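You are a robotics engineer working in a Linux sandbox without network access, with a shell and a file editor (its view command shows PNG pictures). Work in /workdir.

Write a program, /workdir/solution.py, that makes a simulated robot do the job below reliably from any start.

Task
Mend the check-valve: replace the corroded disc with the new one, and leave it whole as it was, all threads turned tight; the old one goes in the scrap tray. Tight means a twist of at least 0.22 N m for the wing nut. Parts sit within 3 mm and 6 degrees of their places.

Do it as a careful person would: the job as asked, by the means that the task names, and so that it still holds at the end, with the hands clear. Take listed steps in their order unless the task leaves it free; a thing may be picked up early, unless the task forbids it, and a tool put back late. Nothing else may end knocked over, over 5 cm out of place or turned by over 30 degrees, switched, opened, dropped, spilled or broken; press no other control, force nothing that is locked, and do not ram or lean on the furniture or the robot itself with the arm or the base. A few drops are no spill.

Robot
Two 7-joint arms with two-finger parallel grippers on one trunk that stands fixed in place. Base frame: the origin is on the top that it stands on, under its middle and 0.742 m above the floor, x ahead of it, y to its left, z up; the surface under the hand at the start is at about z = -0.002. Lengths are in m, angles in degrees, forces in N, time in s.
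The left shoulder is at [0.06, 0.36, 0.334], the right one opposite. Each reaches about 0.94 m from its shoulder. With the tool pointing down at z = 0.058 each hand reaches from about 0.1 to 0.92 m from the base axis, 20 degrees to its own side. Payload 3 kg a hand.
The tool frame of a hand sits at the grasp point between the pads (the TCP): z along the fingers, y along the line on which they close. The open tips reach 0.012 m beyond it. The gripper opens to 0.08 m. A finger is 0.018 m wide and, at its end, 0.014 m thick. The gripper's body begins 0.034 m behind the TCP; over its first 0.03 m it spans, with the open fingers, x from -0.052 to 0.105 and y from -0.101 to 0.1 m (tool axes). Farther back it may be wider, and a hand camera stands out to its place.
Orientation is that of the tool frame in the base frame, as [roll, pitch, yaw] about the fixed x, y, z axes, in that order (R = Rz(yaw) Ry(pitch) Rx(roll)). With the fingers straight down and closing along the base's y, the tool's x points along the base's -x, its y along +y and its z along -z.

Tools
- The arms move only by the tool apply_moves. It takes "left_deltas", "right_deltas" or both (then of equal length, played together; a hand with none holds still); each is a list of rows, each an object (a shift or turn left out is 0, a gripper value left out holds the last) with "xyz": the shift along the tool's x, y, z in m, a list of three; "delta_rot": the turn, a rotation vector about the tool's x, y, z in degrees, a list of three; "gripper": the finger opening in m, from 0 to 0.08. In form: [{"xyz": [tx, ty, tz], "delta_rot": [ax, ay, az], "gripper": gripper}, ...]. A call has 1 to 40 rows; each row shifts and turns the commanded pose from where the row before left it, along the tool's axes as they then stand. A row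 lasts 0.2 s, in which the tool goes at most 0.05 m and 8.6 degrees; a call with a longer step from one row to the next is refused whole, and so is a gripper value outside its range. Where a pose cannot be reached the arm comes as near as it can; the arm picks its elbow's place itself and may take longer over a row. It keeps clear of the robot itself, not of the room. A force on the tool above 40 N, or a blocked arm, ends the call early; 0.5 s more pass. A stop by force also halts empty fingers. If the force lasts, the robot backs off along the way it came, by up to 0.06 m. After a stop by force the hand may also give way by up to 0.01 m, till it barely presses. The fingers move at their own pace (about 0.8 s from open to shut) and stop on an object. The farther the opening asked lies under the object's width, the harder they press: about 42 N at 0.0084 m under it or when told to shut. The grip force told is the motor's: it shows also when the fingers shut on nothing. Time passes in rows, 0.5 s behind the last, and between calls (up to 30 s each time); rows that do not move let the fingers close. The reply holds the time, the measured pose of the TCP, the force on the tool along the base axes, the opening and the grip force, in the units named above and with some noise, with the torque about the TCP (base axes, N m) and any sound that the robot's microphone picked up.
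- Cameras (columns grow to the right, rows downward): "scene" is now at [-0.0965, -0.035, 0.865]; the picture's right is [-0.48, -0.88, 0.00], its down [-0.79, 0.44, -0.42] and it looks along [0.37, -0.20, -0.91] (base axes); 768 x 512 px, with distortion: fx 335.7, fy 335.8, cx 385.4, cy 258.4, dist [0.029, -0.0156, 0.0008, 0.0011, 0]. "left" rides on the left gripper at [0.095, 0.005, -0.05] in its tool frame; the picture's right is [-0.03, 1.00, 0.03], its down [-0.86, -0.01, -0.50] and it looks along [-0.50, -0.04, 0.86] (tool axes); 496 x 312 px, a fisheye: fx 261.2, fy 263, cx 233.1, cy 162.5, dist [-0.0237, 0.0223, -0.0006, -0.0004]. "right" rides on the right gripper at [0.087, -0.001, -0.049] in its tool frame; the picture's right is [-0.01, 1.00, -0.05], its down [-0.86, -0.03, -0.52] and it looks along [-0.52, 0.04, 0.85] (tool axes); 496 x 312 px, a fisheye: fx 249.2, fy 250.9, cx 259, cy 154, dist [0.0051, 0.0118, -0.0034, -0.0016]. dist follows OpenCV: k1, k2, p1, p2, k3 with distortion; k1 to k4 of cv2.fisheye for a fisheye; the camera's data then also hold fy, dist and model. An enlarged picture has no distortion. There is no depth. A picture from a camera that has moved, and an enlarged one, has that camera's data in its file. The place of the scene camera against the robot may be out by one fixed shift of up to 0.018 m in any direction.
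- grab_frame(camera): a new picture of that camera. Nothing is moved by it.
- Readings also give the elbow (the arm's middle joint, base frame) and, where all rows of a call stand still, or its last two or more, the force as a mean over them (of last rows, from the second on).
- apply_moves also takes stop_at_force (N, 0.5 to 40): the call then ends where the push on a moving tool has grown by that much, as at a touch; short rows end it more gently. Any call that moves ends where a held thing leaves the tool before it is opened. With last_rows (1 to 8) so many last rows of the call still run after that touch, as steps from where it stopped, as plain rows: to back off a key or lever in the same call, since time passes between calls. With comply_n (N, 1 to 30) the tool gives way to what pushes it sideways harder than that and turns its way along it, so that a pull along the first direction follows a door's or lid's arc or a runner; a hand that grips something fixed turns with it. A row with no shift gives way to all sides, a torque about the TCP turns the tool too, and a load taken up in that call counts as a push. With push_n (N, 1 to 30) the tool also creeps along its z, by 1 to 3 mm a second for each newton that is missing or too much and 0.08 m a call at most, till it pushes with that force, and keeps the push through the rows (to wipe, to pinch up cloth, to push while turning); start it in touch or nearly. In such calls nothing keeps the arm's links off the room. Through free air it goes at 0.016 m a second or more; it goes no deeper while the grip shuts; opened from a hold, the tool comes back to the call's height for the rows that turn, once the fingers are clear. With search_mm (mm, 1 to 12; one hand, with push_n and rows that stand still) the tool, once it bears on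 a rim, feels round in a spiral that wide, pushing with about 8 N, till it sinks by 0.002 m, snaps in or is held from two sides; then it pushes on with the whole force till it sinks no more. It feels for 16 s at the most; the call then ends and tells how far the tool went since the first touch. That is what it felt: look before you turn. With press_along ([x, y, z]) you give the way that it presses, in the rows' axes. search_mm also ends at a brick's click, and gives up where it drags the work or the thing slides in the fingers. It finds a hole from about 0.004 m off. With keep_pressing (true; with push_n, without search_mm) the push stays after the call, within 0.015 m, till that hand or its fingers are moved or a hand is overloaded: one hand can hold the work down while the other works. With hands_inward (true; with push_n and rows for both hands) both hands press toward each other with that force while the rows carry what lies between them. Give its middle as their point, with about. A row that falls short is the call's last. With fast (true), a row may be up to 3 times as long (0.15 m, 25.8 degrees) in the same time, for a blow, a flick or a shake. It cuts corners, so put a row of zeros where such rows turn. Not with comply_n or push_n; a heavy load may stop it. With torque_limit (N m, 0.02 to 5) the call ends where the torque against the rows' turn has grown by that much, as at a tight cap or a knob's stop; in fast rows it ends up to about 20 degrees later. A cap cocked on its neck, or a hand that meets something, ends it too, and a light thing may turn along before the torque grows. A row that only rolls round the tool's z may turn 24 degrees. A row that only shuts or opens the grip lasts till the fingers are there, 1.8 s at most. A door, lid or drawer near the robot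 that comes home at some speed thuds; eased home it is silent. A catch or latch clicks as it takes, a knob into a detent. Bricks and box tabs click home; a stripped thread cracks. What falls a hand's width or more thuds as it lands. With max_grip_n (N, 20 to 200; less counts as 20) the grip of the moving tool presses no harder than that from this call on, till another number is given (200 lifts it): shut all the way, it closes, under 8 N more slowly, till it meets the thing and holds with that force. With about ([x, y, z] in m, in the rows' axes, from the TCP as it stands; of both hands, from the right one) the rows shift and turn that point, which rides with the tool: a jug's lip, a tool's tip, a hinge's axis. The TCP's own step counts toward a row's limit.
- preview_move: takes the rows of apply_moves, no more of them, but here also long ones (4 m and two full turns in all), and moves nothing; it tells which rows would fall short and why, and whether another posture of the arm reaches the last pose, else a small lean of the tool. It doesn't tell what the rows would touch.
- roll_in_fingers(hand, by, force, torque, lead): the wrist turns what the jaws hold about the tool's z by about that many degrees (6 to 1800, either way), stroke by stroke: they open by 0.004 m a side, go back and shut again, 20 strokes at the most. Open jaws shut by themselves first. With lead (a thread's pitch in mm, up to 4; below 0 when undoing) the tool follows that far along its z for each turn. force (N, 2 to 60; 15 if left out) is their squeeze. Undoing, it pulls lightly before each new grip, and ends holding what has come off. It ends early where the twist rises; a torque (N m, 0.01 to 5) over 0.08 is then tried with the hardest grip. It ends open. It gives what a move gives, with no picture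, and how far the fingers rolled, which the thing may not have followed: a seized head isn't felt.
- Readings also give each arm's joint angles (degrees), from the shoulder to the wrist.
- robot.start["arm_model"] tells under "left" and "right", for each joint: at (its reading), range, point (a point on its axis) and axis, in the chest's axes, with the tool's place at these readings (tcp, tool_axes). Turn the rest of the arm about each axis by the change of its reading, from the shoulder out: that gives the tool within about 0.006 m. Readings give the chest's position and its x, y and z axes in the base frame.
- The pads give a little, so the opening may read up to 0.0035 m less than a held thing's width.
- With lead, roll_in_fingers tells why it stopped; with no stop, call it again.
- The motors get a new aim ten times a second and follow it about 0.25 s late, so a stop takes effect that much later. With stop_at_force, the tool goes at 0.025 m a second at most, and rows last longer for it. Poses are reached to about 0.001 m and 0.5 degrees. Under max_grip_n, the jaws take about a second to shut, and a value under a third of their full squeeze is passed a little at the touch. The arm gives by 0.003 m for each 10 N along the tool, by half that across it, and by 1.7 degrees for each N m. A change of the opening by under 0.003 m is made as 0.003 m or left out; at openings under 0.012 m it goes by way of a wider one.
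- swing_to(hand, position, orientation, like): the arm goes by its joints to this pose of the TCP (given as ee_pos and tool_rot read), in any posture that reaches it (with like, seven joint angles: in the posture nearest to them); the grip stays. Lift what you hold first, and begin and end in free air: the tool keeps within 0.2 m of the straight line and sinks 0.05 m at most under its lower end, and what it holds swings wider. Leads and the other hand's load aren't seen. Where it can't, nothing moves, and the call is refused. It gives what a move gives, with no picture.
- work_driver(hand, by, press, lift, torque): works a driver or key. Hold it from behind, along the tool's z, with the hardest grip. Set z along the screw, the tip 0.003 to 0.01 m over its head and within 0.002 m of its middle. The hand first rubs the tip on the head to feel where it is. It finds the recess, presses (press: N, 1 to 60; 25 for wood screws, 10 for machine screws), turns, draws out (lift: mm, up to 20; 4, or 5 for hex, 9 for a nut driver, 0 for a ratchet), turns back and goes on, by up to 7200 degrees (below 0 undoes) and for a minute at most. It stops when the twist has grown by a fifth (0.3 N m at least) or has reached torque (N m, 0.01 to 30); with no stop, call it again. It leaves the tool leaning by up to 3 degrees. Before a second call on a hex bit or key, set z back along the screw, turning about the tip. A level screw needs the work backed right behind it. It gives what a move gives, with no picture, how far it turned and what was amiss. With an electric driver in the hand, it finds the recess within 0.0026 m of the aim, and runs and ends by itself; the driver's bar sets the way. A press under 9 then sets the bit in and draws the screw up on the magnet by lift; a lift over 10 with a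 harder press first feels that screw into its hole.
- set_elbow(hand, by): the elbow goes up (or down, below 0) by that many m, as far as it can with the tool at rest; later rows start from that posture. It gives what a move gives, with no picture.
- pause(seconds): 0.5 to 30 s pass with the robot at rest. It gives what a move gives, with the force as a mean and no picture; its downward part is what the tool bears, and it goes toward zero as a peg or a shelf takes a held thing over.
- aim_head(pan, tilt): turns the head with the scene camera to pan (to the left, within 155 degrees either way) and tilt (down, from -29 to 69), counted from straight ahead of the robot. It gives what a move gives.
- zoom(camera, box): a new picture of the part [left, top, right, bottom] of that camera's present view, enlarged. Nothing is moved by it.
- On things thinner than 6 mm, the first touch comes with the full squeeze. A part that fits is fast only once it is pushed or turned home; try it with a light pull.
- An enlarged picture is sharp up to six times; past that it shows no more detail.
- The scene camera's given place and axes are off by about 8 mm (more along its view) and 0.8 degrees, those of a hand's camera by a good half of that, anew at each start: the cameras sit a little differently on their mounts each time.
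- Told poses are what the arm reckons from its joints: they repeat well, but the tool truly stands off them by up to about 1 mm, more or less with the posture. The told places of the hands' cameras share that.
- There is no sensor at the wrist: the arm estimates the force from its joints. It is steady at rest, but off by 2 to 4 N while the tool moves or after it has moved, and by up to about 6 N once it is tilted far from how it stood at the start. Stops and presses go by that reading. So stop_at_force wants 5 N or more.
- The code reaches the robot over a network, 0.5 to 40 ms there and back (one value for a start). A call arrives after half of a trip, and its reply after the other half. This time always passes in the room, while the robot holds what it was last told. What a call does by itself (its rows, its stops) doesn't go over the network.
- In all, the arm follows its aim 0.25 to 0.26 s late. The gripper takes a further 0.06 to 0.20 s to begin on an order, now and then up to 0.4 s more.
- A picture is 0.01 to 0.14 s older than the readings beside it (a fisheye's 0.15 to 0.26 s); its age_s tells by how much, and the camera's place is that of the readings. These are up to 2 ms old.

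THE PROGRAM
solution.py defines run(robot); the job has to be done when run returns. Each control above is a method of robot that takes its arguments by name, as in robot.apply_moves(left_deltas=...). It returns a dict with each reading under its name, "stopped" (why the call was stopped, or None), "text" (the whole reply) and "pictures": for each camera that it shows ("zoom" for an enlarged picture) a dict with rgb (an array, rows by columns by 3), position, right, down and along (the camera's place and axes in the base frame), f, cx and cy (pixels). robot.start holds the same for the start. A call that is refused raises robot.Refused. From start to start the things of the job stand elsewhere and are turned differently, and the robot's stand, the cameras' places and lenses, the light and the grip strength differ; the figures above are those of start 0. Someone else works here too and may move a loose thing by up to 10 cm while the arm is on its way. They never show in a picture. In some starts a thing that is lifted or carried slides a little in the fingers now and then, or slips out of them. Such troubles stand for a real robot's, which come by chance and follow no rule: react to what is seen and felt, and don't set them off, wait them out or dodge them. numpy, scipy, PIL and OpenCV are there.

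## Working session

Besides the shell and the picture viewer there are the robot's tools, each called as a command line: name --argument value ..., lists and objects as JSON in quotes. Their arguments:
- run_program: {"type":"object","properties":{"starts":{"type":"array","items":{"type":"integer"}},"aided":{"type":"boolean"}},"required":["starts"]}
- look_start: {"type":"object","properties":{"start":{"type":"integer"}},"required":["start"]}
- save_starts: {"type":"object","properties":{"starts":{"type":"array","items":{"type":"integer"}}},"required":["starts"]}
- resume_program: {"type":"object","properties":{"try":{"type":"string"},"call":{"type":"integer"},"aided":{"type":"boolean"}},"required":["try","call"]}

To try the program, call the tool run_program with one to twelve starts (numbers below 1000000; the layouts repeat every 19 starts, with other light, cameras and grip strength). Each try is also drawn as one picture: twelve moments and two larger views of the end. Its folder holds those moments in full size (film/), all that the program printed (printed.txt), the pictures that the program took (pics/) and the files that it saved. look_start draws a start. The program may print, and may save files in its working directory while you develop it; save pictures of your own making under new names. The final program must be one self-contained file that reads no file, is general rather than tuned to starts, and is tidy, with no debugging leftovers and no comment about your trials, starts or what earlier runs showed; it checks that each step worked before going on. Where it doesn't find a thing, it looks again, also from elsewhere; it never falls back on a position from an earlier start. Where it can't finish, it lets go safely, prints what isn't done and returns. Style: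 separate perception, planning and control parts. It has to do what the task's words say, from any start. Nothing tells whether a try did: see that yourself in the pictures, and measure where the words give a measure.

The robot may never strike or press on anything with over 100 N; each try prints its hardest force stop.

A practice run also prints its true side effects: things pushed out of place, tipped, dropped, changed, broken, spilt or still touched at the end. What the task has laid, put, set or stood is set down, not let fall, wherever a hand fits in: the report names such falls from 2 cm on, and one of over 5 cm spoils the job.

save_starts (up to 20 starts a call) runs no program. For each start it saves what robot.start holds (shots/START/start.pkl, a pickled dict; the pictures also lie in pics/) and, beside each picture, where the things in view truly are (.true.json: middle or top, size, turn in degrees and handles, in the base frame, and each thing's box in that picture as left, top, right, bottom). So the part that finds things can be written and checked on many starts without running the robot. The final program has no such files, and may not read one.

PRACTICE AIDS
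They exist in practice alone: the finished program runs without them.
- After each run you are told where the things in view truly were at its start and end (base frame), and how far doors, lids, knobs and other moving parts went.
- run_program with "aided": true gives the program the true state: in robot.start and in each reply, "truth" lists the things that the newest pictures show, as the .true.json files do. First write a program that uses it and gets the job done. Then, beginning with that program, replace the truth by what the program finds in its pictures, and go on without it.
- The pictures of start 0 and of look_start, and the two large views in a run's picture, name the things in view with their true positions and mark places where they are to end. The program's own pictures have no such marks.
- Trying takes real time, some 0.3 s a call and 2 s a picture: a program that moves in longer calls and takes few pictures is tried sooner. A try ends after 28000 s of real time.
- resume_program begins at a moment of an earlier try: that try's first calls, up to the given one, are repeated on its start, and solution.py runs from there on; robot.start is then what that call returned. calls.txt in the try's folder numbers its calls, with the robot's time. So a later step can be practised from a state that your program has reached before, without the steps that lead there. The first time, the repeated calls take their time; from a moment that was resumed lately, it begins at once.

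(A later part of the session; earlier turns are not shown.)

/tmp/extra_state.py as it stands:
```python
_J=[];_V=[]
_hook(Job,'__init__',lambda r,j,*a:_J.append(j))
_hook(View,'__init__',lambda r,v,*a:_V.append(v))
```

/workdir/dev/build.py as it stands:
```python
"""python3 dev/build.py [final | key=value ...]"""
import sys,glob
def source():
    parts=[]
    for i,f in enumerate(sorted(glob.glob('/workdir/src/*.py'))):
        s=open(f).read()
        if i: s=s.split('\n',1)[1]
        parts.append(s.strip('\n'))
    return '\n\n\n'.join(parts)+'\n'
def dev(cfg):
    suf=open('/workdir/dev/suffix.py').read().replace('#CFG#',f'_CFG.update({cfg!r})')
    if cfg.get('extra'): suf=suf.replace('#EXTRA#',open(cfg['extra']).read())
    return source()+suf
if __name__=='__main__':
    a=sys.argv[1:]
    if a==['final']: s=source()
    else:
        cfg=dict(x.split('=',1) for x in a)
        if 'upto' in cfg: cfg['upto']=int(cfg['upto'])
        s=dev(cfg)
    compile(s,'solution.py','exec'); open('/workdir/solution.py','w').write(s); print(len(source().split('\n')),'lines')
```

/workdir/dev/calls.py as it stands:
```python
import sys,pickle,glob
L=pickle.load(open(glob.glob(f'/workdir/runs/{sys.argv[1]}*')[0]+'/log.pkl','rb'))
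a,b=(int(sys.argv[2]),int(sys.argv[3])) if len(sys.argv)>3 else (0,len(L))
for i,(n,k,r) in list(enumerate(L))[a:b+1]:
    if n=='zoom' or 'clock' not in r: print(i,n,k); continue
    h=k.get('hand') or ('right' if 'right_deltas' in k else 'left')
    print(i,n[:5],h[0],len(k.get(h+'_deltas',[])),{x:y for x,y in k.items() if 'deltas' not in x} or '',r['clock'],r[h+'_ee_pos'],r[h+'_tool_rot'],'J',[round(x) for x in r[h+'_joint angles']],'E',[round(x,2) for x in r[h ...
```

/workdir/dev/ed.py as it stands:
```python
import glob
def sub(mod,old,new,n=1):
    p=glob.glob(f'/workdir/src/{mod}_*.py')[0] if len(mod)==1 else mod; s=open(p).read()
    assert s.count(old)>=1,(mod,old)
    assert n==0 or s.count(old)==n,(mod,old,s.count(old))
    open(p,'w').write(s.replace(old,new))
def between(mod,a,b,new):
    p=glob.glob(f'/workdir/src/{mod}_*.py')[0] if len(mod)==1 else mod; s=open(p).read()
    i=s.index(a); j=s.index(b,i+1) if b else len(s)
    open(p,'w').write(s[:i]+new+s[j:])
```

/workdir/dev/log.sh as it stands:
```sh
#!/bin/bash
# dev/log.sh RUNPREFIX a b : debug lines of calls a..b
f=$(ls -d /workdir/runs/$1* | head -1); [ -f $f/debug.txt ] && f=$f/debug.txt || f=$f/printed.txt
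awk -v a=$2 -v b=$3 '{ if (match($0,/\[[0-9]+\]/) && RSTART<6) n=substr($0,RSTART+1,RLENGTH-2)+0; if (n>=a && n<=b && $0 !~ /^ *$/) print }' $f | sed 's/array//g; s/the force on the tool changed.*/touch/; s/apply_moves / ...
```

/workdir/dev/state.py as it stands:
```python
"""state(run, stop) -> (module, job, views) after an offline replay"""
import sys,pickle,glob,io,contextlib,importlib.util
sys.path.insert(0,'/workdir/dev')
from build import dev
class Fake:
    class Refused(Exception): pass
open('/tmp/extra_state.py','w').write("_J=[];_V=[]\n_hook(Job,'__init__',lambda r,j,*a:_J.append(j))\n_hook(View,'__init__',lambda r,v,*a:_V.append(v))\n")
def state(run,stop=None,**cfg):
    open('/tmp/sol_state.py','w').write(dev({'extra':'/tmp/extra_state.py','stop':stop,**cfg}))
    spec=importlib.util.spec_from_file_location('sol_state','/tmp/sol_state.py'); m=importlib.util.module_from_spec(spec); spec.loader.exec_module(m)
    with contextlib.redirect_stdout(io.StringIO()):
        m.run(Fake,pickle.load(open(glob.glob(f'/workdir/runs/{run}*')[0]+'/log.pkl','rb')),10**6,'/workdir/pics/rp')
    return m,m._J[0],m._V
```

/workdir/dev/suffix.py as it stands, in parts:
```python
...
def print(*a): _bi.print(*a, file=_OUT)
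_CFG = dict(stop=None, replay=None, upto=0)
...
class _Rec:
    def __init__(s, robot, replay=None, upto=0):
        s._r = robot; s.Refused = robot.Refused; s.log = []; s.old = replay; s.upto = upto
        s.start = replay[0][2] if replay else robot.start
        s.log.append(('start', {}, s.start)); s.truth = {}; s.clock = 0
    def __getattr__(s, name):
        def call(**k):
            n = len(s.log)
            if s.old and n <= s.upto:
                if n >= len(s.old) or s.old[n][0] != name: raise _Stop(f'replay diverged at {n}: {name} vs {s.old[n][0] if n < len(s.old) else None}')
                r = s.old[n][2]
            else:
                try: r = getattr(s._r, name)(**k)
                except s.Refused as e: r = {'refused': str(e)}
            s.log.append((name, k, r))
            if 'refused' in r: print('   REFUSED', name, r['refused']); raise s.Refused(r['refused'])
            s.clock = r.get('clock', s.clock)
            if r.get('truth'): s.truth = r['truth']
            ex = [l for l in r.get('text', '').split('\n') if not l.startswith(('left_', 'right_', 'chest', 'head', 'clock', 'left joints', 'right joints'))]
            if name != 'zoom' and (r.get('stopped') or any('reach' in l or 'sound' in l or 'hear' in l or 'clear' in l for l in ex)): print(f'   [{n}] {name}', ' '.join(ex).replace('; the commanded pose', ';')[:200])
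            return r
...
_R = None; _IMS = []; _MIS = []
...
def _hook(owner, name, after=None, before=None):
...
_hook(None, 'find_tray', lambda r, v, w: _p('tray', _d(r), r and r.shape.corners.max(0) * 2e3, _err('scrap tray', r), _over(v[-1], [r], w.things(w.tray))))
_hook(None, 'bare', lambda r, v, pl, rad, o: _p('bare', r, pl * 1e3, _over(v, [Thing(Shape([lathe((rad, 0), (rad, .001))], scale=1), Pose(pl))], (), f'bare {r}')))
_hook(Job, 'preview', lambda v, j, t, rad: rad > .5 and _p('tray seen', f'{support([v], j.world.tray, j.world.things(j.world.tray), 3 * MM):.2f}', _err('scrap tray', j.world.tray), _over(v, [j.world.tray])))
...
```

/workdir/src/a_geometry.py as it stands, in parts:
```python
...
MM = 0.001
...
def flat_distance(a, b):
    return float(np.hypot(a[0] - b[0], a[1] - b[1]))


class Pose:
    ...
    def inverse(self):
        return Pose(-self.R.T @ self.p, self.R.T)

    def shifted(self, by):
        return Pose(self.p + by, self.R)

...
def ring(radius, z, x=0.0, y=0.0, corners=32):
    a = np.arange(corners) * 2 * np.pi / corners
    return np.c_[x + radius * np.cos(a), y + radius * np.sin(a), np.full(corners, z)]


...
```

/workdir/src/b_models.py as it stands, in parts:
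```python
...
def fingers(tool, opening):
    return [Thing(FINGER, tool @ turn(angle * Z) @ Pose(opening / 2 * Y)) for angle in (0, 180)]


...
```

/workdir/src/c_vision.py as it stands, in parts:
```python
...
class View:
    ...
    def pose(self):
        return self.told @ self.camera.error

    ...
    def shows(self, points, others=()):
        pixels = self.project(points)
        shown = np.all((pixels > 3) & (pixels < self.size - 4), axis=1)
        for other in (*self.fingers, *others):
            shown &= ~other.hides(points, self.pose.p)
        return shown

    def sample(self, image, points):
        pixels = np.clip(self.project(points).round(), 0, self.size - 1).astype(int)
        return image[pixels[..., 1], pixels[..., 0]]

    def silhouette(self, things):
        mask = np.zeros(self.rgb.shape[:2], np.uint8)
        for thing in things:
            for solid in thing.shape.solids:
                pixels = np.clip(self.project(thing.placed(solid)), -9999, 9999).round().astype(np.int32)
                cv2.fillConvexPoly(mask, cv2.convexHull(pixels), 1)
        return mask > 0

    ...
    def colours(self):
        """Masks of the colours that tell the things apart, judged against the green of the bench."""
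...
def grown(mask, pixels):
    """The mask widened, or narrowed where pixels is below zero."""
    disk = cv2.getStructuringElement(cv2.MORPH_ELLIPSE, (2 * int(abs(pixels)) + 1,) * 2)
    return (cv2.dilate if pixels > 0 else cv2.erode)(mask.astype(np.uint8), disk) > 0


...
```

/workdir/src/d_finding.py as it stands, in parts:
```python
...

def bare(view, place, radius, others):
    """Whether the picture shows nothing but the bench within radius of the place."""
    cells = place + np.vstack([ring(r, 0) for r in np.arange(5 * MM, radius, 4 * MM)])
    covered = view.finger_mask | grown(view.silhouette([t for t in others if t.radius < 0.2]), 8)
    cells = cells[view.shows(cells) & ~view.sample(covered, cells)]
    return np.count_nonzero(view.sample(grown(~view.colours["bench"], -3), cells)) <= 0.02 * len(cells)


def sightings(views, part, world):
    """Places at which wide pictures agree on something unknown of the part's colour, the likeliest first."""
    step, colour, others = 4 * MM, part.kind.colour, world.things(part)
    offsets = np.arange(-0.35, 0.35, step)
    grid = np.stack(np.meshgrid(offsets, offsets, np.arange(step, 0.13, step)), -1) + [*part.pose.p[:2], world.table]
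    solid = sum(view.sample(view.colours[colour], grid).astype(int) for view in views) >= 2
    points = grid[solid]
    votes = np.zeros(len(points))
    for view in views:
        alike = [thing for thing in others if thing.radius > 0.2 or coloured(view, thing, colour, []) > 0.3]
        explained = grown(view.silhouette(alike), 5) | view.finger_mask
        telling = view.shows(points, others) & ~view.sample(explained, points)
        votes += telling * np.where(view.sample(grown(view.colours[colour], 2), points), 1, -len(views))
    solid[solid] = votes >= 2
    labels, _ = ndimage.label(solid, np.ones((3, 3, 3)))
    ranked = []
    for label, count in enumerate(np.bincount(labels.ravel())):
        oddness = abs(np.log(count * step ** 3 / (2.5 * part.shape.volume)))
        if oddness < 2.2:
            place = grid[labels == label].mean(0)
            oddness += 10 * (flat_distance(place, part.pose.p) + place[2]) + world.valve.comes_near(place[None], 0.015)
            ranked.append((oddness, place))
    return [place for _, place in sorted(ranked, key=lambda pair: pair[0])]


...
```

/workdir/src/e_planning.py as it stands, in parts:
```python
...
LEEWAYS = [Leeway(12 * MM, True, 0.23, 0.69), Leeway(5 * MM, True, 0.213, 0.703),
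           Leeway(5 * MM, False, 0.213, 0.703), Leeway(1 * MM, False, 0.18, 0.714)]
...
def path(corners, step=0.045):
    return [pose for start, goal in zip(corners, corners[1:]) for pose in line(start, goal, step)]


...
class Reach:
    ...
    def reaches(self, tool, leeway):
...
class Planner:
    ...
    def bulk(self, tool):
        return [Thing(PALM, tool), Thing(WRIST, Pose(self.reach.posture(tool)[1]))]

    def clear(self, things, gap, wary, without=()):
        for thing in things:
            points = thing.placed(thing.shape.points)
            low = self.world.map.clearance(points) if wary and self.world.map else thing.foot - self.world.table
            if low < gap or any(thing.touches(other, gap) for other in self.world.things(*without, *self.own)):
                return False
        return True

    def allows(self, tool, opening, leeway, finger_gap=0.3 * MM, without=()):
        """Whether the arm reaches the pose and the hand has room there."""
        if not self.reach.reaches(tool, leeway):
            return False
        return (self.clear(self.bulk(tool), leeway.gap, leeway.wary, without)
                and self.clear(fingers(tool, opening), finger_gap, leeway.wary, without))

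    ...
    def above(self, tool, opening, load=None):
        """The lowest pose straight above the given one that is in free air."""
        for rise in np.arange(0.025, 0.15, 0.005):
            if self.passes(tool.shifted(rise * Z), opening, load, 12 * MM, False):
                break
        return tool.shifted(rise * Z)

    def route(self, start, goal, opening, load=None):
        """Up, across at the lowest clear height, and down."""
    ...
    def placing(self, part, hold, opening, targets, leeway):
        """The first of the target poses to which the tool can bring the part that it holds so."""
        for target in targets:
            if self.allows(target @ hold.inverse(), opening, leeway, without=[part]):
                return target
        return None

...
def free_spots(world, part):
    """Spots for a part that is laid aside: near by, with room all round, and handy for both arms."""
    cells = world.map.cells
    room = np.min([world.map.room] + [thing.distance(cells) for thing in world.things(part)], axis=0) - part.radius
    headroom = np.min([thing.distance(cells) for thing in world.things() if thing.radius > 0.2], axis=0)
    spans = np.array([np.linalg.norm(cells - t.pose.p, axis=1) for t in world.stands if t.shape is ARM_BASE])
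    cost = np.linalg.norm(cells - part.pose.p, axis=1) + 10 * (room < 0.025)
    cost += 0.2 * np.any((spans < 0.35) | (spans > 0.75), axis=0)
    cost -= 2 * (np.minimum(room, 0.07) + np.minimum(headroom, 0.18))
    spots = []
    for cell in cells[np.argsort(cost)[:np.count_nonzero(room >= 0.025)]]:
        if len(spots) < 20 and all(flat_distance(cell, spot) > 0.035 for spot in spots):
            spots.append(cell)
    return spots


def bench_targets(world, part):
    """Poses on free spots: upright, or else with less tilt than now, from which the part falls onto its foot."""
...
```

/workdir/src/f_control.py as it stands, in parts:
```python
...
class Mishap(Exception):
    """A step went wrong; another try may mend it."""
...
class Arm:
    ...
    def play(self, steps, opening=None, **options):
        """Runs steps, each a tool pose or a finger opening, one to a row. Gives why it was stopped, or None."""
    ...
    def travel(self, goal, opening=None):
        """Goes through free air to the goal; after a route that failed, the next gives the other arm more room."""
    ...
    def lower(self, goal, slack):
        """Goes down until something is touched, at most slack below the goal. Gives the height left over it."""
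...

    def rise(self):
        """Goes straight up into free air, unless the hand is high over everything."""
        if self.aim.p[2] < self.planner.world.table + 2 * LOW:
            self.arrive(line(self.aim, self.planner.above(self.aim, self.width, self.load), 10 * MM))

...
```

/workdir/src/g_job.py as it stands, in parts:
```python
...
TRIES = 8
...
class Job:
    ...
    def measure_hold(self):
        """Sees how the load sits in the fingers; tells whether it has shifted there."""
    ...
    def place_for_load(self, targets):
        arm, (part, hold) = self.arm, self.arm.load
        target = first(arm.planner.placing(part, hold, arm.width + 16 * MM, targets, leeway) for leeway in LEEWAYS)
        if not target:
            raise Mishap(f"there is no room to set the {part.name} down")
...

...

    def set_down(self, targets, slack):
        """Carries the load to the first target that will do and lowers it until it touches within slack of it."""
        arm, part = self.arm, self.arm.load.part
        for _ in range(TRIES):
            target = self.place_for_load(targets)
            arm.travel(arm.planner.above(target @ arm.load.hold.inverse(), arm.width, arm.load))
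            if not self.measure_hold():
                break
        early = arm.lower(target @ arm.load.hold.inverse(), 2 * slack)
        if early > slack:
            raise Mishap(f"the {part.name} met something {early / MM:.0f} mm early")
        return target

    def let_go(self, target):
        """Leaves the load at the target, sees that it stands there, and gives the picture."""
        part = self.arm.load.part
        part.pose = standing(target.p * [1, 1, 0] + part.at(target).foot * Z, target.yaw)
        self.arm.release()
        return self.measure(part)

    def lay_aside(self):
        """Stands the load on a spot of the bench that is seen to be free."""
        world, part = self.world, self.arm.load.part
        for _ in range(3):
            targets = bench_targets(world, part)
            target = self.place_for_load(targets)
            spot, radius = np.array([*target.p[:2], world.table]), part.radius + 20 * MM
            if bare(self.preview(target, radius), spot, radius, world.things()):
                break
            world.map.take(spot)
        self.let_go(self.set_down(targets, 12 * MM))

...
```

View /workdir/pics/v.png

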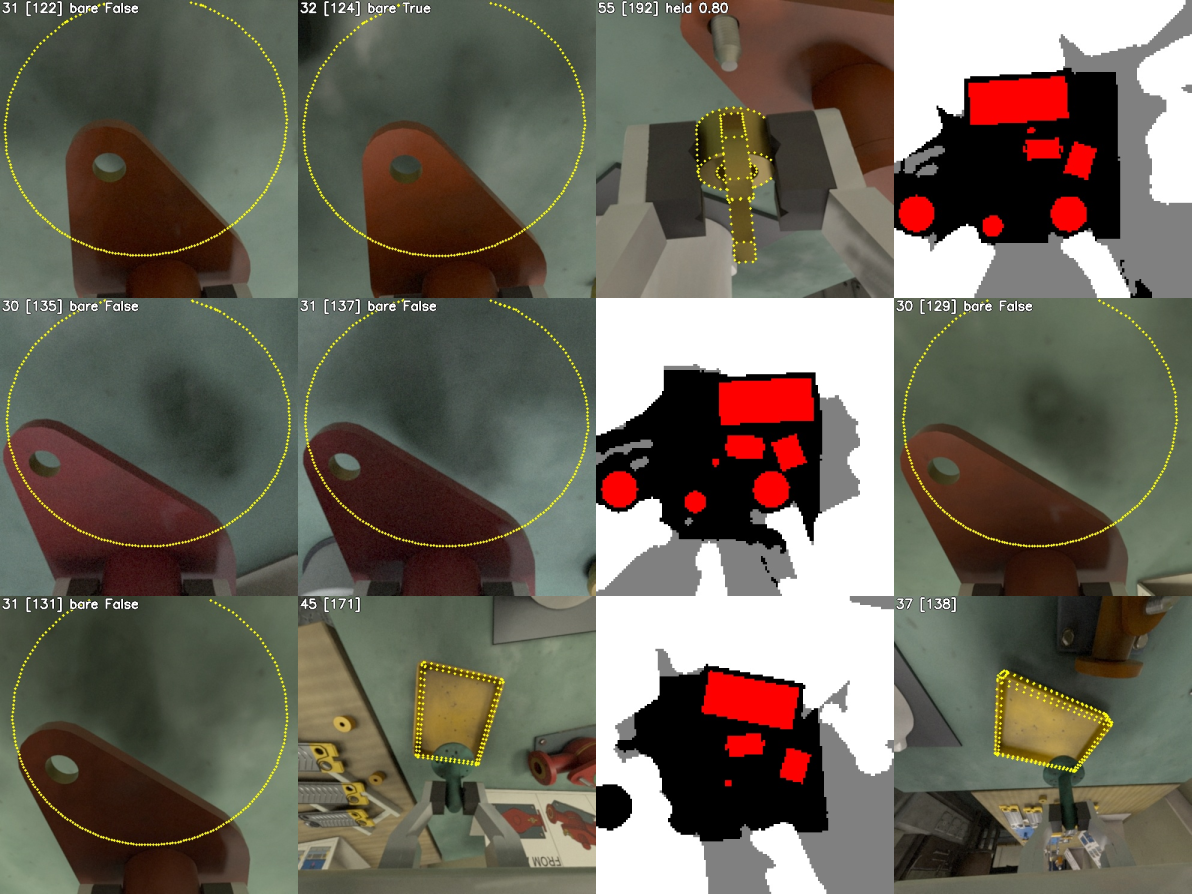

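```bash
cd /workdir && cat > /tmp/t.py <<'E'
import sys; sys.path.insert(0,'/workdir/dev')
from state import *
m,job,V=state('021_start33','free_hand')
np=m.np
arm=job.arm; part,hold=arm.load; w=job.world
print(arm.side,hold.p*1e3,part.pose.tilt,part.size, arm.width)
sp=m.free_spots(w,part); print(np.array(sp)*1e3)
T=m.bench_targets(w,part); print(len(T))
for t in T[:8]:
    tool=t@hold.inverse(); P=arm.planner
    print(P.reach.reaches(tool,m.LEEWAYS[3]),P.clear(P.bulk(tool),.001,False,[part]),[(f.foot-w.table)*1e3 for f in m.fingers(tool,arm.width+.016)])
E
python3 /tmp/t.py; python3 dev/calls.py 021_start33 185 196 | cut -c1-250
```

```text
right [ 0.3  0.5 12.2] 0.3034453101262445 0.95775639274292 0.0148
[[ 296.6  -68.6   -4. ]
 [ 336.6  -68.6   -4. ]
 [ 276.6  -38.6   -4. ]
 [ 316.6  -98.6   -4. ]
 [ 256.6  -68.6   -4. ]
 [ 316.6  -38.6   -4. ]
 [ 366.6  -48.6   -4. ]
 [ 356.6  -98.6   -4. ]
 [ 346.6  -18.6   -4. ]
 [ 386.6  -78.6   -4. ]
 [ 386.6  -18.6   -4. ]
 [ 216.6   41.4   -4. ]
 [ 226.6 -148.6   -4. ]
 [ 296.6  101.4   -4. ]
 [ 326.6  131.4   -4. ]
 [ 366.6   11.4   -4. ]
 [ 406.6  -48.6   -4. ]
 [ 246.6 -178.6   -4. ]
 [ 246.6 -118.6   -4. ]
 [ 336.6   91.4   -4. ]]
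320
True False [np.float64(-0.16620522600795454), np.float64(-0.13733187594199697)]
True True [np.float64(-0.16620522600795454), np.float64(-0.13733187594199697)]
False True [np.float64(-0.16620522600795454), np.float64(-0.13733187594199697)]
True False [np.float64(-0.16620522600795454), np.float64(-0.13733187594199697)]
True True [np.float64(-0.16620522600795454), np.float64(-0.13733187594199697)]
True True [np.float64(-0.16620522600795454), np.float64(-0.13733187594199697)]
True True [np.float64(-0.16620522600795454), np.float64(-0.13733187594199697)]
True False [np.float64(-0.16620522600795454), np.float64(-0.13733187594199697)]
185 apply r 14  451.8 [0.2957, -0.0579, 0.036] [-179.8, 0.3, -16.8] J [24, 18, 20, 155, -37, 10, -84] E [0.21, -0.27, 0.61] F [-1.0, -0.6, -1.3] T 0.0 w 0.0319 
186 zoom {'camera': 'right', 'box': [185, 129, 352, 296]}
187 apply r 8 {'stop_at_force': 10} 454.0 [0.2947, -0.0586, 0.0083] [180.0, -0.2, -17.3] J [32, 24, 10, 152, -44, 6, -77] E [0.22, -0.24, 0.59] F [-1.3, -0.8, 0.3] T 0.13 w 0.0319 
188 apply r 2  455.3 [0.2948, -0.0585, 0.0083] [180.0, -0.2, -17.3] J [32, 24, 10, 152, -44, 6, -77] E [0.22, -0.24, 0.59] F [-1.0, -1.1, 0.3] T 0.13 w 0.0148 
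189 apply r 5  456.8 [0.2948, -0.0591, 0.0337] [180.0, -0.2, -17.3] J [25, 19, 18, 155, -38, 10, -82] E [0.21, -0.26, 0.61] F [-1.5, 0.2, -1.8] T 0.01 w 0.0148 
190 zoom {'camera': 'right', 'box': [190, 194, 355, 312]}
191 apply r 15  460.7 [0.3647, -0.184, 0.1177] [179.9, -0.6, 42.8] J [5, -6, 27, 165, 8, 20, -198] E [0.1, -0.32, 0.66] F [-0.8, -0.5, -0.5] T -0.12 w 0.0148 
192 zoom {'camera': 'right', 'box': [192, 193, 356, 312]}
193 apply r 18 {'stop_at_force': 6} 463.8 [0.3647, -0.1845, 0.0976] [179.9, -0.6, 42.8] J [3, -1, 27, 165, 2, 15, -194] E [0.13, -0.32, 0.65] F [0.4, 0.0, -0.6] T 0.04 w 0.0148 stopped in row 11 (right hand): the force on the tool changed by as much 
194 apply r 9 {'stop_at_force': 6} 464.9 [0.3651, -0.1844, 0.0971] [179.9, -0.5, 42.8] J [3, -1, 27, 165, 1, 15, -194] E [0.13, -0.32, 0.65] F [-2.4, -2.4, 0.2] T -0.04 w 0.0148 stopped in row 3 (right hand): the force on the tool changed by as much 
195 apply r 5  466.4 [0.3647, -0.1838, 0.122] [179.9, -0.6, 42.8] J [6, -7, 27, 165, 9, 21, -199] E [0.09, -0.32, 0.66] F [-0.2, -0.9, -1.4] T -0.05 w 0.0148 
196 zoom {'camera': 'right', 'box': [192, 194, 357, 312]}
```

```bash
cd /workdir && cat > solution.py <<'E'
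def run(robot):
    def show(r):
        print(r['clock'], r['right_ee_pos'], r['right_tool_rot'], r['right_ft_force'], r['stopped'], [l for l in r['text'].split('\n') if not l.startswith(('left_','right_','chest','head','clock'))])
        print([(t['centre'],t['tilt']) for t in (r.get('truth') or []) if t['name']=='wing nut'])
    show(robot.start)
    r=robot.apply_moves(right_deltas=[{},{}], push_n=8, search_mm=4); show(r)
    r=robot.apply_moves(right_deltas=[{},{}]); show(r)
    r=robot.apply_moves(right_deltas=[{'gripper':0.03},{}]); show(r)
    r=robot.apply_moves(right_deltas=[{'xyz':[0,0,-0.02]},{},{}]); show(r)
E
```

```text
(no output)
```

resume_program --try "runs/021_start33" --call 194 --aided true

```text
start 33: the program ran to its end; ended at 474 s after 4 calls; force stops 0; side effects: none; picture: runs/022_start33/film.png
truly, at the start (base frame, m): new disc middle [0.454, -0.182, 0.03], turned -79.0 degrees; valve bonnet middle [0.367, -0.239, 0.083], turned -89.0 degrees; wing nut middle [0.366, -0.185, 0.085], turned -165.0 degrees; wing nut middle [0.368, -0.293, 0.085], turned -32.0 degrees; scrap tray top [0.314, -0.415, 0.0], turned -109.0 degrees; scrap tray middle [0.314, -0.415, 0.01], turned -109.0 degrees; valve leaflet middle [0.588, -0.147, 0.121], turned -85.0 degrees; clamping nut middle [0.364, -0.637, 0.004], turned -99.0 degrees; clamping nut middle [0.297, -0.652, 0.004], turned -111.0 degrees; cap nut middle [0.364, 0.247, 0.027], turned -53.0 degrees
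truly, at the end (base frame, m): new disc middle [0.367, -0.239, 0.056], turned -80.0 degrees; valve bonnet middle [0.367, -0.238, 0.083], turned -88.0 degrees; wing nut middle [0.366, -0.185, 0.091], turned -137.0 degrees; wing nut middle [0.287, 0.041, 0.007], turned 157.0 degrees; corroded disc middle [0.317, -0.405, 0.034], turned -88.0 degrees; scrap tray top [0.314, -0.415, 0.0], turned -109.0 degrees; valve leaflet middle [0.588, -0.147, 0.121], turned -85.0 degrees; scrap tray middle [0.314, -0.415, 0.01], turned -109.0 degrees; injector leaflet middle [0.557, 0.541, 0.121], turned -77.0 degrees; nozzle middle [0.413, 0.357, 0.025], turned -82.0 degrees; cap nut middle [0.364, 0.247, 0.027], turned -53.0 degrees
464.9 [0.3652, -0.1846, 0.0973] [179.9, -0.5, 42.8] [-2.4, -2.4, 0.2] stopped in row 3 (right hand): the force on the tool changed by as much as was asked; the commanded pose now lies on the row's line, as far along as the tool got ["right joints allow a turn about the tool's z of: [310.0, -10.0]", "stopped in row 3 (right hand): the force on the tool changed by as much as was asked; the commanded pose now lies on the row's line, as far along as the tool got"]
[([0.366, -0.184, 0.096], 0), ([0.287, 0.041, 0.007], 0)]
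470.4 [0.3646, -0.1858, 0.0934] [-179.7, -0.6, 42.8] [2.2, 0.9, -3.5] stopped in row 2 (right hand): it sank and bears again, or is held from two sides; the commanded pose is now the measured one ["right joints allow a turn about the tool's z of: [310.0, -10.0]", 'the right tool went since the first touch: [0.0, -0.0011, -0.0033]', 'stopped in row 2 (right hand): it sank and bears again, or is held from two sides; the commanded pose is now the measured one']
[([0.366, -0.185, 0.091], 0), ([0.287, 0.041, 0.007], 0)]
471.3 [0.3646, -0.1858, 0.0934] [-179.7, -0.6, 42.8] [1.3, 2.3, -1.8] None ["right joints allow a turn about the tool's z of: [310.0, -10.0]"]
[([0.366, -0.185, 0.091], 0), ([0.287, 0.041, 0.007], 0)]
472.4 [0.3646, -0.1858, 0.0933] [-179.6, -0.6, 42.8] [1.8, 1.1, -2.8] None ["right joints allow a turn about the tool's z of: [310.0, -10.0]"]
[([0.366, -0.185, 0.091], 0), ([0.287, 0.041, 0.007], 0)]
473.5 [0.365, -0.1859, 0.1135] [-179.6, -0.6, 42.8] [0.3, -0.6, 0.2] None ["right joints allow a turn about the tool's z of: [360.0, -10.0]"]
[([0.366, -0.185, 0.091], 0), ([0.287, 0.041, 0.007], 0)]
```

```bash
cd /workdir/dev && python3 - <<'E'
from ed import *
between('d','def bare(','def sightings','''def vacant(view, place, radius, others):
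    """Whether the picture shows nothing unknown that stands out from the bench within radius of the place."""
    cells = place + np.vstack([ring(r, 0) for r in np.arange(5 * MM, radius, 4 * MM)])
    covered = view.finger_mask | grown(view.silhouette([t for t in others if t.radius < 0.2]), 8)
    cells = cells[view.shows(cells) & ~view.sample(covered, cells)]
    striking = grown(view.colours["brass"] | view.colours["red"], -3)
    return np.count_nonzero(view.sample(striking, cells)) <= 0.02 * len(cells)


''')
sub('g','if bare(self','if vacant(self')
sub('/workdir/dev/suffix.py',"_hook(None, 'bare'","_hook(None, 'vacant'")
sub('e','''            if self.allows(target @ hold.inverse(), opening, leeway, without=[part]):''','''            if self.allows(target.shifted(3 * MM * Z) @ hold.inverse(), opening, leeway, without=[part]):''')
sub('e','''+ 10 * (room < 0.025)
''','''+ 0.3 * (room < 0.025)
''')
sub('e','''    for cell in cells[np.argsort(cost)[:np.count_nonzero(room >= 0.025)]]:
        if len(spots) < 20 and''','''    for cell in cells[room > 8 * MM][np.argsort(cost[room > 8 * MM])]:
        if len(spots) < 25 and''')
sub('f','''    def rise(self):''','''    def feel_in(self, goal):
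        """Feels round with a light push until the load sinks in. Gives the height left over the goal."""
        self.play([self.aim] * 2, push_n=8, search_mm=4, press_along=(-Z @ self.aim.R).round(4).tolist())
        self.aim = self.pose
        return self.pose.p[2] - goal.p[2]

    def rise(self):''')
between('g','    def set_down','    def let_go','''    def set_down(self, targets, slack):
        """Carries the load to the first target that will do and lowers it until it touches within slack of it."""
        arm, part = self.arm, self.arm.load.part
        for _ in range(TRIES):
            target = self.place_for_load(targets)
            arm.travel(arm.planner.above(target @ arm.load.hold.inverse(), arm.width, arm.load))
            if not self.measure_hold():
                break
        goal = target @ arm.load.hold.inverse()
        early = arm.lower(goal, 2 * slack)
        if early > slack and flat_distance(target.p, part.seat.p) < 1 * MM:
            early = arm.feel_in(goal)
        if early > slack:
            raise Mishap(f"the {part.name} met something {early / MM:.0f} mm early")
        return target

''')
E
cd .. && cat > /tmp/t.py <<'E'
import sys,pickle; sys.path[:0]=['/workdir/dev','/workdir/src']
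from g_job import *
from tones import views
import inspect
print(inspect.getsource(views))
E
sed -n 1,25p dev/tones.py
```

```text
import sys,glob; sys.path[:0]=['/workdir/dev','/workdir/src','/workdir']
import pickle
from g_job import *
from tplan import setup
def views(run):
    L=pickle.load(open(run+'/log.pkl','rb')); st=L[0][2]; cams={}; out=[]; last=st
    for n,k,r in L:
        if n=='zoom':
            h=k['camera']; pose=lambda r:Pose(r[h+'_ee_pos'],Rotation.from_euler('xyz',r[h+'_tool_rot'],degrees=True).as_matrix())
            if h not in cams: cams[h]=Camera(st['pictures'][h],pose(st))
            out.append(View(r['pictures']['zoom'],cams[h],hand_things(pose(last),last[h+'_gripper_width'])[:2]))
        elif 'clock' in r: last=r
    return out
def tones(v):
    v.colours
    r,g,b=cv2.split(np.log(cv2.GaussianBlur(v.rgb.astype(np.float32),(0,0),1.2)+4)); return np.dstack([r-g,g-b,g])-v.camera.bench_tone
if __name__=='__main__':
  ims=[]
  for run in sorted(sum([glob.glob(f'/workdir/runs/{p}*') for p in sys.argv[1:]],[])):
    s=int(run.split('start')[1]); w,PL,nuts,bon,old,new=setup(s%19 if s>38 else s)
    S={k:[] for k in 'vdtl'}
    for v in views(run)[:14]:
        T=tones(v); V=Thing(CLOSED_VALVE,w.valve.pose,w.valve.size)
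        for k,t,occ in (('v',bon,nuts),('d',new,[V]),('t',w.tray,[V]+w.stands),('l',w.leaflet,[V,new])):
            if not v.shows(t.middle[None])[0]: continue
```

```bash
cd /workdir && sed -i 's/hand_things(pose(last),last\[h+._gripper_width.\])\[:2\]/fingers(pose(last),last[h+"_gripper_width"])/' dev/tones.py && cat > dev/drop.py <<'E'
# forced drops: drop=name:nth travel with that load:share of the route[,...]
_DROPS = [d.split(':') for d in _CFG.get('drop', '').split(',') if d]; _CNT = {}
def _bt(arm, goal, *a):
    if arm.load and len(_R.log) > int(_CFG.get('after', _CFG['upto'])):
        n = arm.load.part.name; _CNT[n] = _CNT.get(n, 0) + 1
        for name, k, share in _DROPS:
            if name in n and int(k) == _CNT[n]: _R.cut = (float(share), arm.width + 0.012)
_hook(Planner, 'route', before=lambda *a, **k: None)
_hook(Arm, 'travel', before=_bt)
E
cd dev && python3 - <<'E'
from ed import *
S='/workdir/dev/suffix.py'
sub(S,"s.truth = {}; s.clock = 0","s.truth = {}; s.clock = 0; s.cut = None")
sub(S,'''            n = len(s.log)
''','''            n = len(s.log); cut = None
            if name == 'apply_moves' and s.cut:
                cut, s.cut = s.cut, None; key = [x for x in k if 'deltas' in x][0]; rows = k[key]
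                d = np.cumsum([np.linalg.norm(x.get('xyz', [0])) for x in rows]); i = int(np.searchsorted(d, cut[0] * d[-1]))
                rows = rows[:i + 2]; rows[i]['gripper'] = cut[1]; k[key] = rows + [{}, {}, {'gripper': 0.}]
''')
sub(S,'''r = {'refused': str(e)}
''','''r = {'refused': str(e)}
                if cut: r = dict(s._r.apply_moves(**{key: [{'gripper': 0.}]})); r['stopped'] = 'forced drop'
''')
E
cd .. && python3 dev/build.py
```

```text
1659 lines
```

run_program --starts '[0,9,4,7]' --aided true

```text
start 0: the program ran to its end; ended at 901 s after 338 calls; force stops 0; side effects: none; picture: runs/023_start0/film.png
truly, at the start (base frame, m): new disc middle [0.186, -0.095, 0.034], turned 173.0 degrees; valve bonnet middle [0.259, -0.235, 0.089], turned -91.0 degrees; wing nut middle [0.26, -0.179, 0.09], turned -91.0 degrees; wing nut middle [0.258, -0.292, 0.09], turned -91.0 degrees; scrap tray top [0.23, -0.443, 0.002], turned -66.0 degrees; valve leaflet middle [0.469, -0.331, 0.129], turned -86.0 degrees; scrap tray middle [0.23, -0.443, 0.013], turned -66.0 degrees; channel plate middle [0.353, -0.792, 0.011], turned -96.0 degrees
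truly, at the end (base frame, m): new disc middle [0.26, -0.235, 0.062], turned 143.0 degrees; valve bonnet middle [0.26, -0.235, 0.089], turned -91.0 degrees; wing nut middle [0.26, -0.179, 0.09], turned -11.0 degrees; wing nut middle [0.258, -0.292, 0.09], turned 127.0 degrees; corroded disc middle [0.24, -0.455, 0.038], turned -136.0 degrees; scrap tray top [0.23, -0.443, 0.002], turned -66.0 degrees; injector leaflet middle [0.477, 0.517, 0.129], turned -102.0 degrees; channel plate middle [0.046, -0.788, 0.015], turned -91.0 degrees
[174] the new disc is not where it was
The valve has its new disc and is closed tight; the corroded disc is in the scrap tray.
calls 339 clock 901 real 899 cpu 38

start 9: the program ran to its end; ended at 705 s after 266 calls; force stops 0; side effects: none; picture: runs/023_start9/film.png
truly, at the start (base frame, m): new disc middle [0.405, -0.091, 0.027], turned -158.0 degrees; valve bonnet middle [0.404, -0.222, 0.083], turned -85.0 degrees; wing nut middle [0.399, -0.166, 0.083], turned -85.0 degrees; wing nut middle [0.409, -0.278, 0.085], turned -178.0 degrees; scrap tray top [0.356, -0.437, -0.005], turned -64.0 degrees; valve leaflet middle [0.638, -0.092, 0.121], turned -89.0 degrees; scrap tray middle [0.356, -0.437, 0.006], turned -64.0 degrees; clamping nut middle [0.417, -0.645, 0.0], turned -92.0 degrees; clamping nut middle [0.349, -0.646, 0.0], turned -76.0 degrees; channel plate middle [0.411, -0.78, 0.008], turned -93.0 degrees; channel plate middle [0.335, -0.788, 0.008], turned -85.0 degrees; channel plate middle [0.531, -0.775, 0.008], turned -85.0 degrees; plate rest middle [0.386, -0.803, -0.001], turned -88.0 degrees; channel plate middle [0.275, -0.805, 0.008], turned -85.0 degrees
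truly, at the end (base frame, m): new disc middle [0.404, -0.222, 0.055], turned -157.0 degrees; valve bonnet middle [0.403, -0.222, 0.082], turned -84.0 degrees; wing nut middle [0.399, -0.166, 0.083], turned 113.0 degrees; wing nut middle [0.409, -0.278, 0.083], turned -93.0 degrees; corroded disc middle [0.35, -0.422, 0.031], turned 65.0 degrees; scrap tray top [0.356, -0.437, -0.005], turned -64.0 degrees; injector leaflet middle [0.525, 0.469, 0.121], turned -67.0 degrees; cap nut middle [0.334, 0.316, 0.021], turned -53.0 degrees; nozzle middle [0.34, 0.388, 0.02], turned -75.0 degrees
The valve has its new disc and is closed tight; the corroded disc is in the scrap tray.
calls 267 clock 705 real 719 cpu 29

start 4: the program ran to its end; ended at 742 s after 285 calls; force stops 0; side effects: none; picture: runs/023_start4/film.png
truly, at the start (base frame, m): new disc middle [0.351, -0.175, 0.027], turned 66.0 degrees; valve bonnet middle [0.361, -0.35, 0.081], turned -95.0 degrees; wing nut middle [0.365, -0.295, 0.082], turned 137.0 degrees; wing nut middle [0.356, -0.405, 0.081], turned -95.0 degrees; scrap tray top [0.384, -0.57, -0.004], turned -97.0 degrees; valve leaflet middle [0.613, -0.326, 0.129], turned -95.0 degrees; scrap tray middle [0.384, -0.57, 0.008], turned -97.0 degrees; clamping nut middle [0.274, -0.753, 0.0], turned -122.0 degrees
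truly, at the end (base frame, m): new disc middle [0.36, -0.35, 0.053], turned 65.0 degrees; valve bonnet middle [0.361, -0.351, 0.08], turned -95.0 degrees; wing nut middle [0.365, -0.295, 0.082], turned 81.0 degrees; wing nut middle [0.356, -0.405, 0.081], turned -70.0 degrees; corroded disc middle [0.383, -0.573, 0.031], turned -95.0 degrees; scrap tray top [0.384, -0.57, -0.004], turned -97.0 degrees; injector leaflet middle [0.627, 0.368, 0.129], turned -90.0 degrees; nozzle middle [0.452, 0.276, 0.021], turned -157.0 degrees; cap nut middle [0.404, 0.203, 0.021], turned -109.0 degrees; stop disc middle [0.348, 0.282, -0.002], turned -87.0 degrees
The valve has its new disc and is closed tight; the corroded disc is in the scrap tray.
calls 286 clock 742 real 748 cpu 30

start 7: the program ran to its end; ended at 722 s after 282 calls; force stops 0; side effects: none; picture: runs/023_start7/film.png
truly, at the start (base frame, m): new disc middle [0.184, -0.199, 0.036], turned -119.0 degrees; valve bonnet middle [0.378, -0.2, 0.091], turned -84.0 degrees; wing nut middle [0.372, -0.143, 0.093], turned -169.0 degrees; wing nut middle [0.384, -0.256, 0.094], turned 150.0 degrees; scrap tray top [0.354, -0.438, 0.004], turned -41.0 degrees; valve leaflet middle [0.608, -0.264, 0.127], turned -96.0 degrees; scrap tray middle [0.354, -0.438, 0.015], turned -41.0 degrees; clamping nut middle [0.335, -0.612, 0.008], turned -85.0 degrees; clamping nut middle [0.276, -0.616, 0.008], turned -47.0 degrees
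truly, at the end (base frame, m): new disc middle [0.378, -0.2, 0.063], turned -119.0 degrees; valve bonnet middle [0.379, -0.2, 0.091], turned -84.0 degrees; wing nut middle [0.372, -0.143, 0.092], turned 72.0 degrees; wing nut middle [0.384, -0.256, 0.092], turned 48.0 degrees; corroded disc middle [0.345, -0.431, 0.04], turned 66.0 degrees; scrap tray top [0.354, -0.438, 0.004], turned -41.0 degrees; injector leaflet middle [0.495, 0.498, 0.127], turned -72.0 degrees; cap nut middle [0.382, 0.3, 0.031], turned -74.0 degrees
[149] the bonnet is not where it was
The valve has its new disc and is closed tight; the corroded disc is in the scrap tray.
calls 283 clock 722 real 745 cpu 38
```

```bash
cd /workdir && dev/log.sh 023_start0 170 205 190 | grep -v twist; echo; dev/log.sh 023_start7 140 172 190; grep -h "^\[.*match " runs/02[0-3]*/debug.txt runs/0{19,20}*/printed.txt| sed -E 's/.*match ([a-z ]*) \[[^]]* ([-0-9.]+) *\].*sup ([0-9.]+).*/\1,\2,\3/' | awk -F, '{k=$1 ($2>12?" seat":" bench"); a[k]=a[k]" "$3} END{for(k in a) print k":"a[k]}'
```

```text
[172] 452s match corroded disc [ 239.9 -455.7 1.8] yaw -135.1 sup 0.62 err [-0.1 -0.7 -0.2] yaw 0.9 tilt 0.0/0 #42
[172] 452s == put_in new disc right
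[174] 457s match new disc [ 188.3 -116.3 -1.6] yaw -174.5 sup 0.04 err [17.3 29.7 0.5] yaw 13.5 tilt 0.0/0 #43
[174] 457s MISHAP the new disc is not where it was
[174] 457s == free_hand right
[175] 458s == put_in new disc right
[181] 471s sightings new disc [([ 174.4, -143.9, 29.8])] ['#44', '#45', '#46']
[188] 488s anyhow new disc [ 171.4 -146.4 -1.8] yaw 48.6 sup 0.83 err [ 0.4 -0.3 0.3] yaw 56.6 tilt 0.1/0 ['#47', '#48', '#49']
[190] 496s match new disc [ 171.1 -146.1 -1.8] yaw -131.8 sup 0.81 err [ 0.1 -0.1 0.3] yaw 56.2 tilt 0.0/0 #50
[194] 501s held new disc shift [ 1. 0. -0.3] turn [-0. -0.5 -0.6] sup 0.81 err [-0.2 -0.7 0.2] yaw 56.7 tilt 0.5/0 #51
[196] 504s held new disc shift [ 0. -0.2 0.1] turn [ 0. -0. 0.2] sup 0.76 err [-0.3 -1.1 1. ] yaw 56.6 tilt 0.3/1 #52
 [197] stopped in row 20 (right hand): touch
 [198] stopped in row 10 (right hand): touch
[198] 511s lowered, left 1.0 F [-0.1 -0.4 -1.5]
[201] 514s match new disc [ 260.2 -236.3 25.5] yaw -161.4 sup 0.53 err [ 0.2 -0.3 -0.4] yaw 55.6 tilt 0.0/0 #53
[201] 514s == put_in bonnet right

[141] 346s held new disc shift [-0.2 0.3 -0.4] turn [ 0. -0.3 -0.4] sup 0.87 err [ 0.4 -0.5 0.9] yaw -11.2 tilt 0.3/0 #39
[143] 350s held new disc shift [ 0.2 -0.2 -0. ] turn [-0. 0.2 0.6] sup 0.86 err [ 0.2 -0.3 0.6] yaw -11.9 tilt 0.5/1 #40
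 [144] stopped in row 29 (left hand): touch
[144] 356s lowered, left 0.2 F [-1.2 -1.2 -3.5]
[147] 359s match new disc [ 378.3 -200.6 27.5] yaw -127.5 sup 0.54 err [ 0.3 -0.6 0.7] yaw -8.5 tilt 0.0/0 #41
[147] 359s == put_in bonnet left
[149] 364s match bonnet [386.7 98.6 -0.4] yaw -61.7 sup 0.05 err [ 64.7 -41.4 -0.2] yaw 23.3 tilt 0.0/0 #42
[149] 364s MISHAP the bonnet is not where it was
[149] 364s == free_hand left
[150] 365s == put_in bonnet left
[156] 376s sightings bonnet [([324.4, 147. , 26.1])] ['#43', '#44', '#45']
[164] 393s anyhow bonnet [322.4 140. -1. ] yaw -85.5 sup 0.85 err [ 0.4 0.1 -0.8] yaw -0.5 tilt 0.0/0 ['#46', '#47', '#48']
[166] 408s match bonnet [322.5 140. -1. ] yaw -85.4 sup 0.78 err [ 0.5 -0. -0.8] yaw -0.4 tilt 0.0/0 #49
[170] 413s held bonnet shift [ 0.3 0.1 -0.8] turn [0. 0.2 0.1] sup 0.85 err [0.9 0.2 0.6] yaw -0.5 tilt 0.2/0 #50
[172] 417s held bonnet shift [-0.1 0.2 0.2] turn [ 0. 0. -0.1] sup 0.80 err [ 0. -0.3 0.1] yaw -0.3 tilt 0.3/0 #51
wing nut bench: 0.75 0.76 0.81 0.80 0.83 0.81 0.82 0.83 0.80 0.77 0.75 0.77 0.80 0.83 0.81 0.87 0.84 0.86 0.86 0.86 0.86 0.84 0.82 0.87 0.84 0.80 0.80 0.80 0.82 0.82 0.78 0.81 0.82 0.87 0.85 0.85 0.83 0.81 0.80 0.79 0.84
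bonnet seat: 0.63 0.69 0.63 0.66 0.66 0.60 0.59 0.66 0.69 0.67 0.70 0.70 0.77 0.66 0.69 0.64 0.67 0.65 0.67 0.67 0.64
corroded disc bench: 0.66 0.81 0.62 0.70 0.56 0.69 0.81 0.66 0.69 0.80
bonnet bench: 0.66 0.65 0.71 0.75 0.69 0.73 0.79 0.78 0.05 0.78 0.70 0.75 0.74 0.67 0.72 0.66 0.71 0.64 0.74 0.73 0.57
corroded disc seat: 0.44 0.58 0.50 0.51 0.48 0.45 0.59 0.50 0.48 0.58
new disc seat: 0.50 0.48 0.53 0.55 0.54 0.63 0.50 0.56 0.50
new disc bench: 0.70 0.72 0.74 0.04 0.81 0.81 0.87 0.88 0.84 0.80 0.75
```

```bash
cd /workdir && dev/log.sh 023_start9 0 300 120 | grep -E "==|held"; python3 dev/build.py extra=dev/drop.py replay=/workdir/runs/023_start9/log.pkl upto=130 drop=corroded:1:0.35,new:1:0.45 stop=start_thread
```

```text
[0] 0s == survey left
[32] 75s == take_off wing nut left
[66] 194s held wing nut shift [-1.7 0.3 1.6] turn [ 0. -0.2 -0.6] sup 0.83 err [ 1.3 0.4 -1. ] yaw -0.7 tilt 0.4/0 #18
[70] 200s held wing nut shift [ 0. 0.2 -0.4] turn [-0. -0.1 0.1] sup 0.83 err [ 1.6 -0.2 -1.4] yaw -0.7 tilt 0.2/0 #20
[74] 206s == put_aside wing nut left
[74] 206s == take_off wing nut left
[98] 282s held wing nut shift [-1.2 0.3 0.5] turn [-0. -0.5 -2.4] sup 0.84 err [ 1.2 -0.6 -0.9] yaw 0.2 tilt 0.4/0 #24
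[102] 288s held wing nut shift [-0.1 0.2 0. ] turn [-0. 0.1 -0. ] sup 0.84 err [ 0.9 -0.3 -0.9] yaw 0.1 tilt 0.4/0 #26
[106] 295s == put_aside wing nut left
[106] 295s == put_aside bonnet left
[112] 305s held bonnet shift [0.1 0.3 0. ] turn [0. 0.1 0.2] sup 0.73 err [ 0.3 -0.7 -0.6] yaw -0.4 tilt 0.1/0 #29
[116] 311s held bonnet shift [-0.3 -0.1 0.1] turn [-0. -0.4 -0.1] sup 0.80 err [-0. -0.5 -1.1] yaw -0.3 tilt 0.3/0 #31
[120] 318s == scrap corroded disc left
[126] 329s held corroded disc shift [0.1 0.2 0.4] turn [ 0. -0.6 0.4] sup 0.61 err [-0.7 0.6 -0.3] yaw 1.4 tilt 0.6/0 #3
[130] 339s held corroded disc shift [ 0.3 -0.3 0.4] turn [-0. 0.1 -0.2] sup 0.68 err [ 0.3 -0.9 0. ] yaw 1.0 tilt 0.2/1 
[134] 346s == put_in new disc left
[140] 358s held new disc shift [-0.1 0.5 0.6] turn [ 0. -0.5 0.7] sup 0.84 err [-0.2 -0.6 -0.9] yaw 10.5 tilt 0.4/0 #39
[142] 360s held new disc shift [-0.3 -0.3 0.1] turn [-0. 0.1 0.8] sup 0.82 err [ 0.1 -0.8 -0.9] yaw 9.8 tilt 0.3/0 #40
[146] 370s == put_in bonnet left
[152] 378s held bonnet shift [-1. 0.1 0.8] turn [0. 0.1 0.1] sup 0.73 err [-0.6 -0.5 -1.5] yaw -0.5 tilt 0.1/0 #43
[154] 382s held bonnet shift [0.2 0.2 0.1] turn [-0. -0.2 -0.1] sup 0.76 err [-0.3 -1. -0.9] yaw -0.5 tilt 0.2/0 #44
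[158] 390s == screw_on wing nut left
[164] 400s held wing nut shift [-1.2 0.5 1.2] turn [-0. -0.2 -0. ] sup 0.86 err [-1. -0.2 -1.5] yaw -0.5 tilt 0.2/0 #47
[166] 408s held wing nut shift [-0.2 0. -0.2] turn [0. 0. 0.] sup 0.88 err [ 0.5 1.2 -0.7] yaw -0.5 tilt 0.2/0 #48
[195] 508s == screw_on wing nut left
[201] 520s held wing nut shift [-1. 0.1 0.7] turn [ 0. -0.2 -0.1] sup 0.85 err [ 1.2 0.1 -1.3] yaw 0.4 tilt 0.2/0 #52
[203] 525s held wing nut shift [ 0.1 0.2 -0.1] turn [0. 0.1 0. ] sup 0.88 err [ 0.6 0.4 -1.1] yaw 0.4 tilt 0.2/0 #53
[231] 619s == tighten wing nut left
[240] 647s == tighten wing nut left
[249] 675s == tighten wing nut left
[256] 686s == tighten wing nut left
[263] 698s == free_hand left
1659 lines
```

```bash
cd /workdir && python3 dev/build.py extra=dev/drop.py replay=/workdir/runs/023_start9/log.pkl upto=126 drop=corroded:1:0.55,new:1:0.45 stop=put_in
```

```text
1659 lines
```

resume_program --try "runs/023_start9" --call 126 --aided true

```text
start 9: the program ran to its end; ended at 544 s after 70 calls; force stops 0; side effects: nv old was dropped, not set down; picture: runs/024_start9/film.png
truly, at the start (base frame, m): new disc middle [0.405, -0.091, 0.027], turned -158.0 degrees; valve bonnet middle [0.404, -0.222, 0.083], turned -85.0 degrees; wing nut middle [0.399, -0.166, 0.083], turned -85.0 degrees; wing nut middle [0.409, -0.278, 0.085], turned -178.0 degrees; scrap tray top [0.356, -0.437, -0.005], turned -64.0 degrees; valve leaflet middle [0.638, -0.092, 0.121], turned -89.0 degrees; scrap tray middle [0.356, -0.437, 0.006], turned -64.0 degrees; clamping nut middle [0.417, -0.645, 0.0], turned -92.0 degrees; clamping nut middle [0.349, -0.646, 0.0], turned -76.0 degrees; channel plate middle [0.411, -0.78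, 0.008], turned -93.0 degrees; channel plate middle [0.335, -0.788, 0.008], turned -85.0 degrees; channel plate middle [0.531, -0.775, 0.008], turned -85.0 degrees; plate rest middle [0.386, -0.803, -0.001], turned -88.0 degrees; channel plate middle [0.275, -0.805, 0.008], turned -85.0 degrees
truly, at the end (base frame, m): new disc middle [0.405, -0.091, 0.027], turned -158.0 degrees; valve bonnet middle [0.224, -0.161, 0.013], turned -85.0 degrees; wing nut middle [0.303, -0.043, 0.003], turned -11.0 degrees; wing nut middle [0.353, 0.038, 0.003], turned 166.0 degrees; corroded disc middle [0.26, -0.233, 0.008], turned 7.0 degrees; scrap tray top [0.356, -0.437, -0.005], turned -64.0 degrees; injector leaflet middle [0.525, 0.469, 0.121], turned -67.0 degrees; cap nut middle [0.334, 0.316, 0.021], turned -53.0 degrees; nozzle middle [0.34, 0.388, 0.02], turned -75.0 degrees
[127] the corroded disc left the fingers
[156] neither hand has room or reach for it
[156] neither hand has room or reach for it
[163] neither hand has room or reach for it
[163] neither hand has room or reach for it
[169] neither hand has room or reach for it
[169] neither hand has room or reach for it
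[175] neither hand has room or reach for it
[175] neither hand has room or reach for it
[181] neither hand has room or reach for it
Stopped because neither hand has room or reach for it. Not done: put the corroded disc in the scrap tray; put the new disc in; put the bonnet on; scre
calls 196 clock 544 real 190 cpu 51
```

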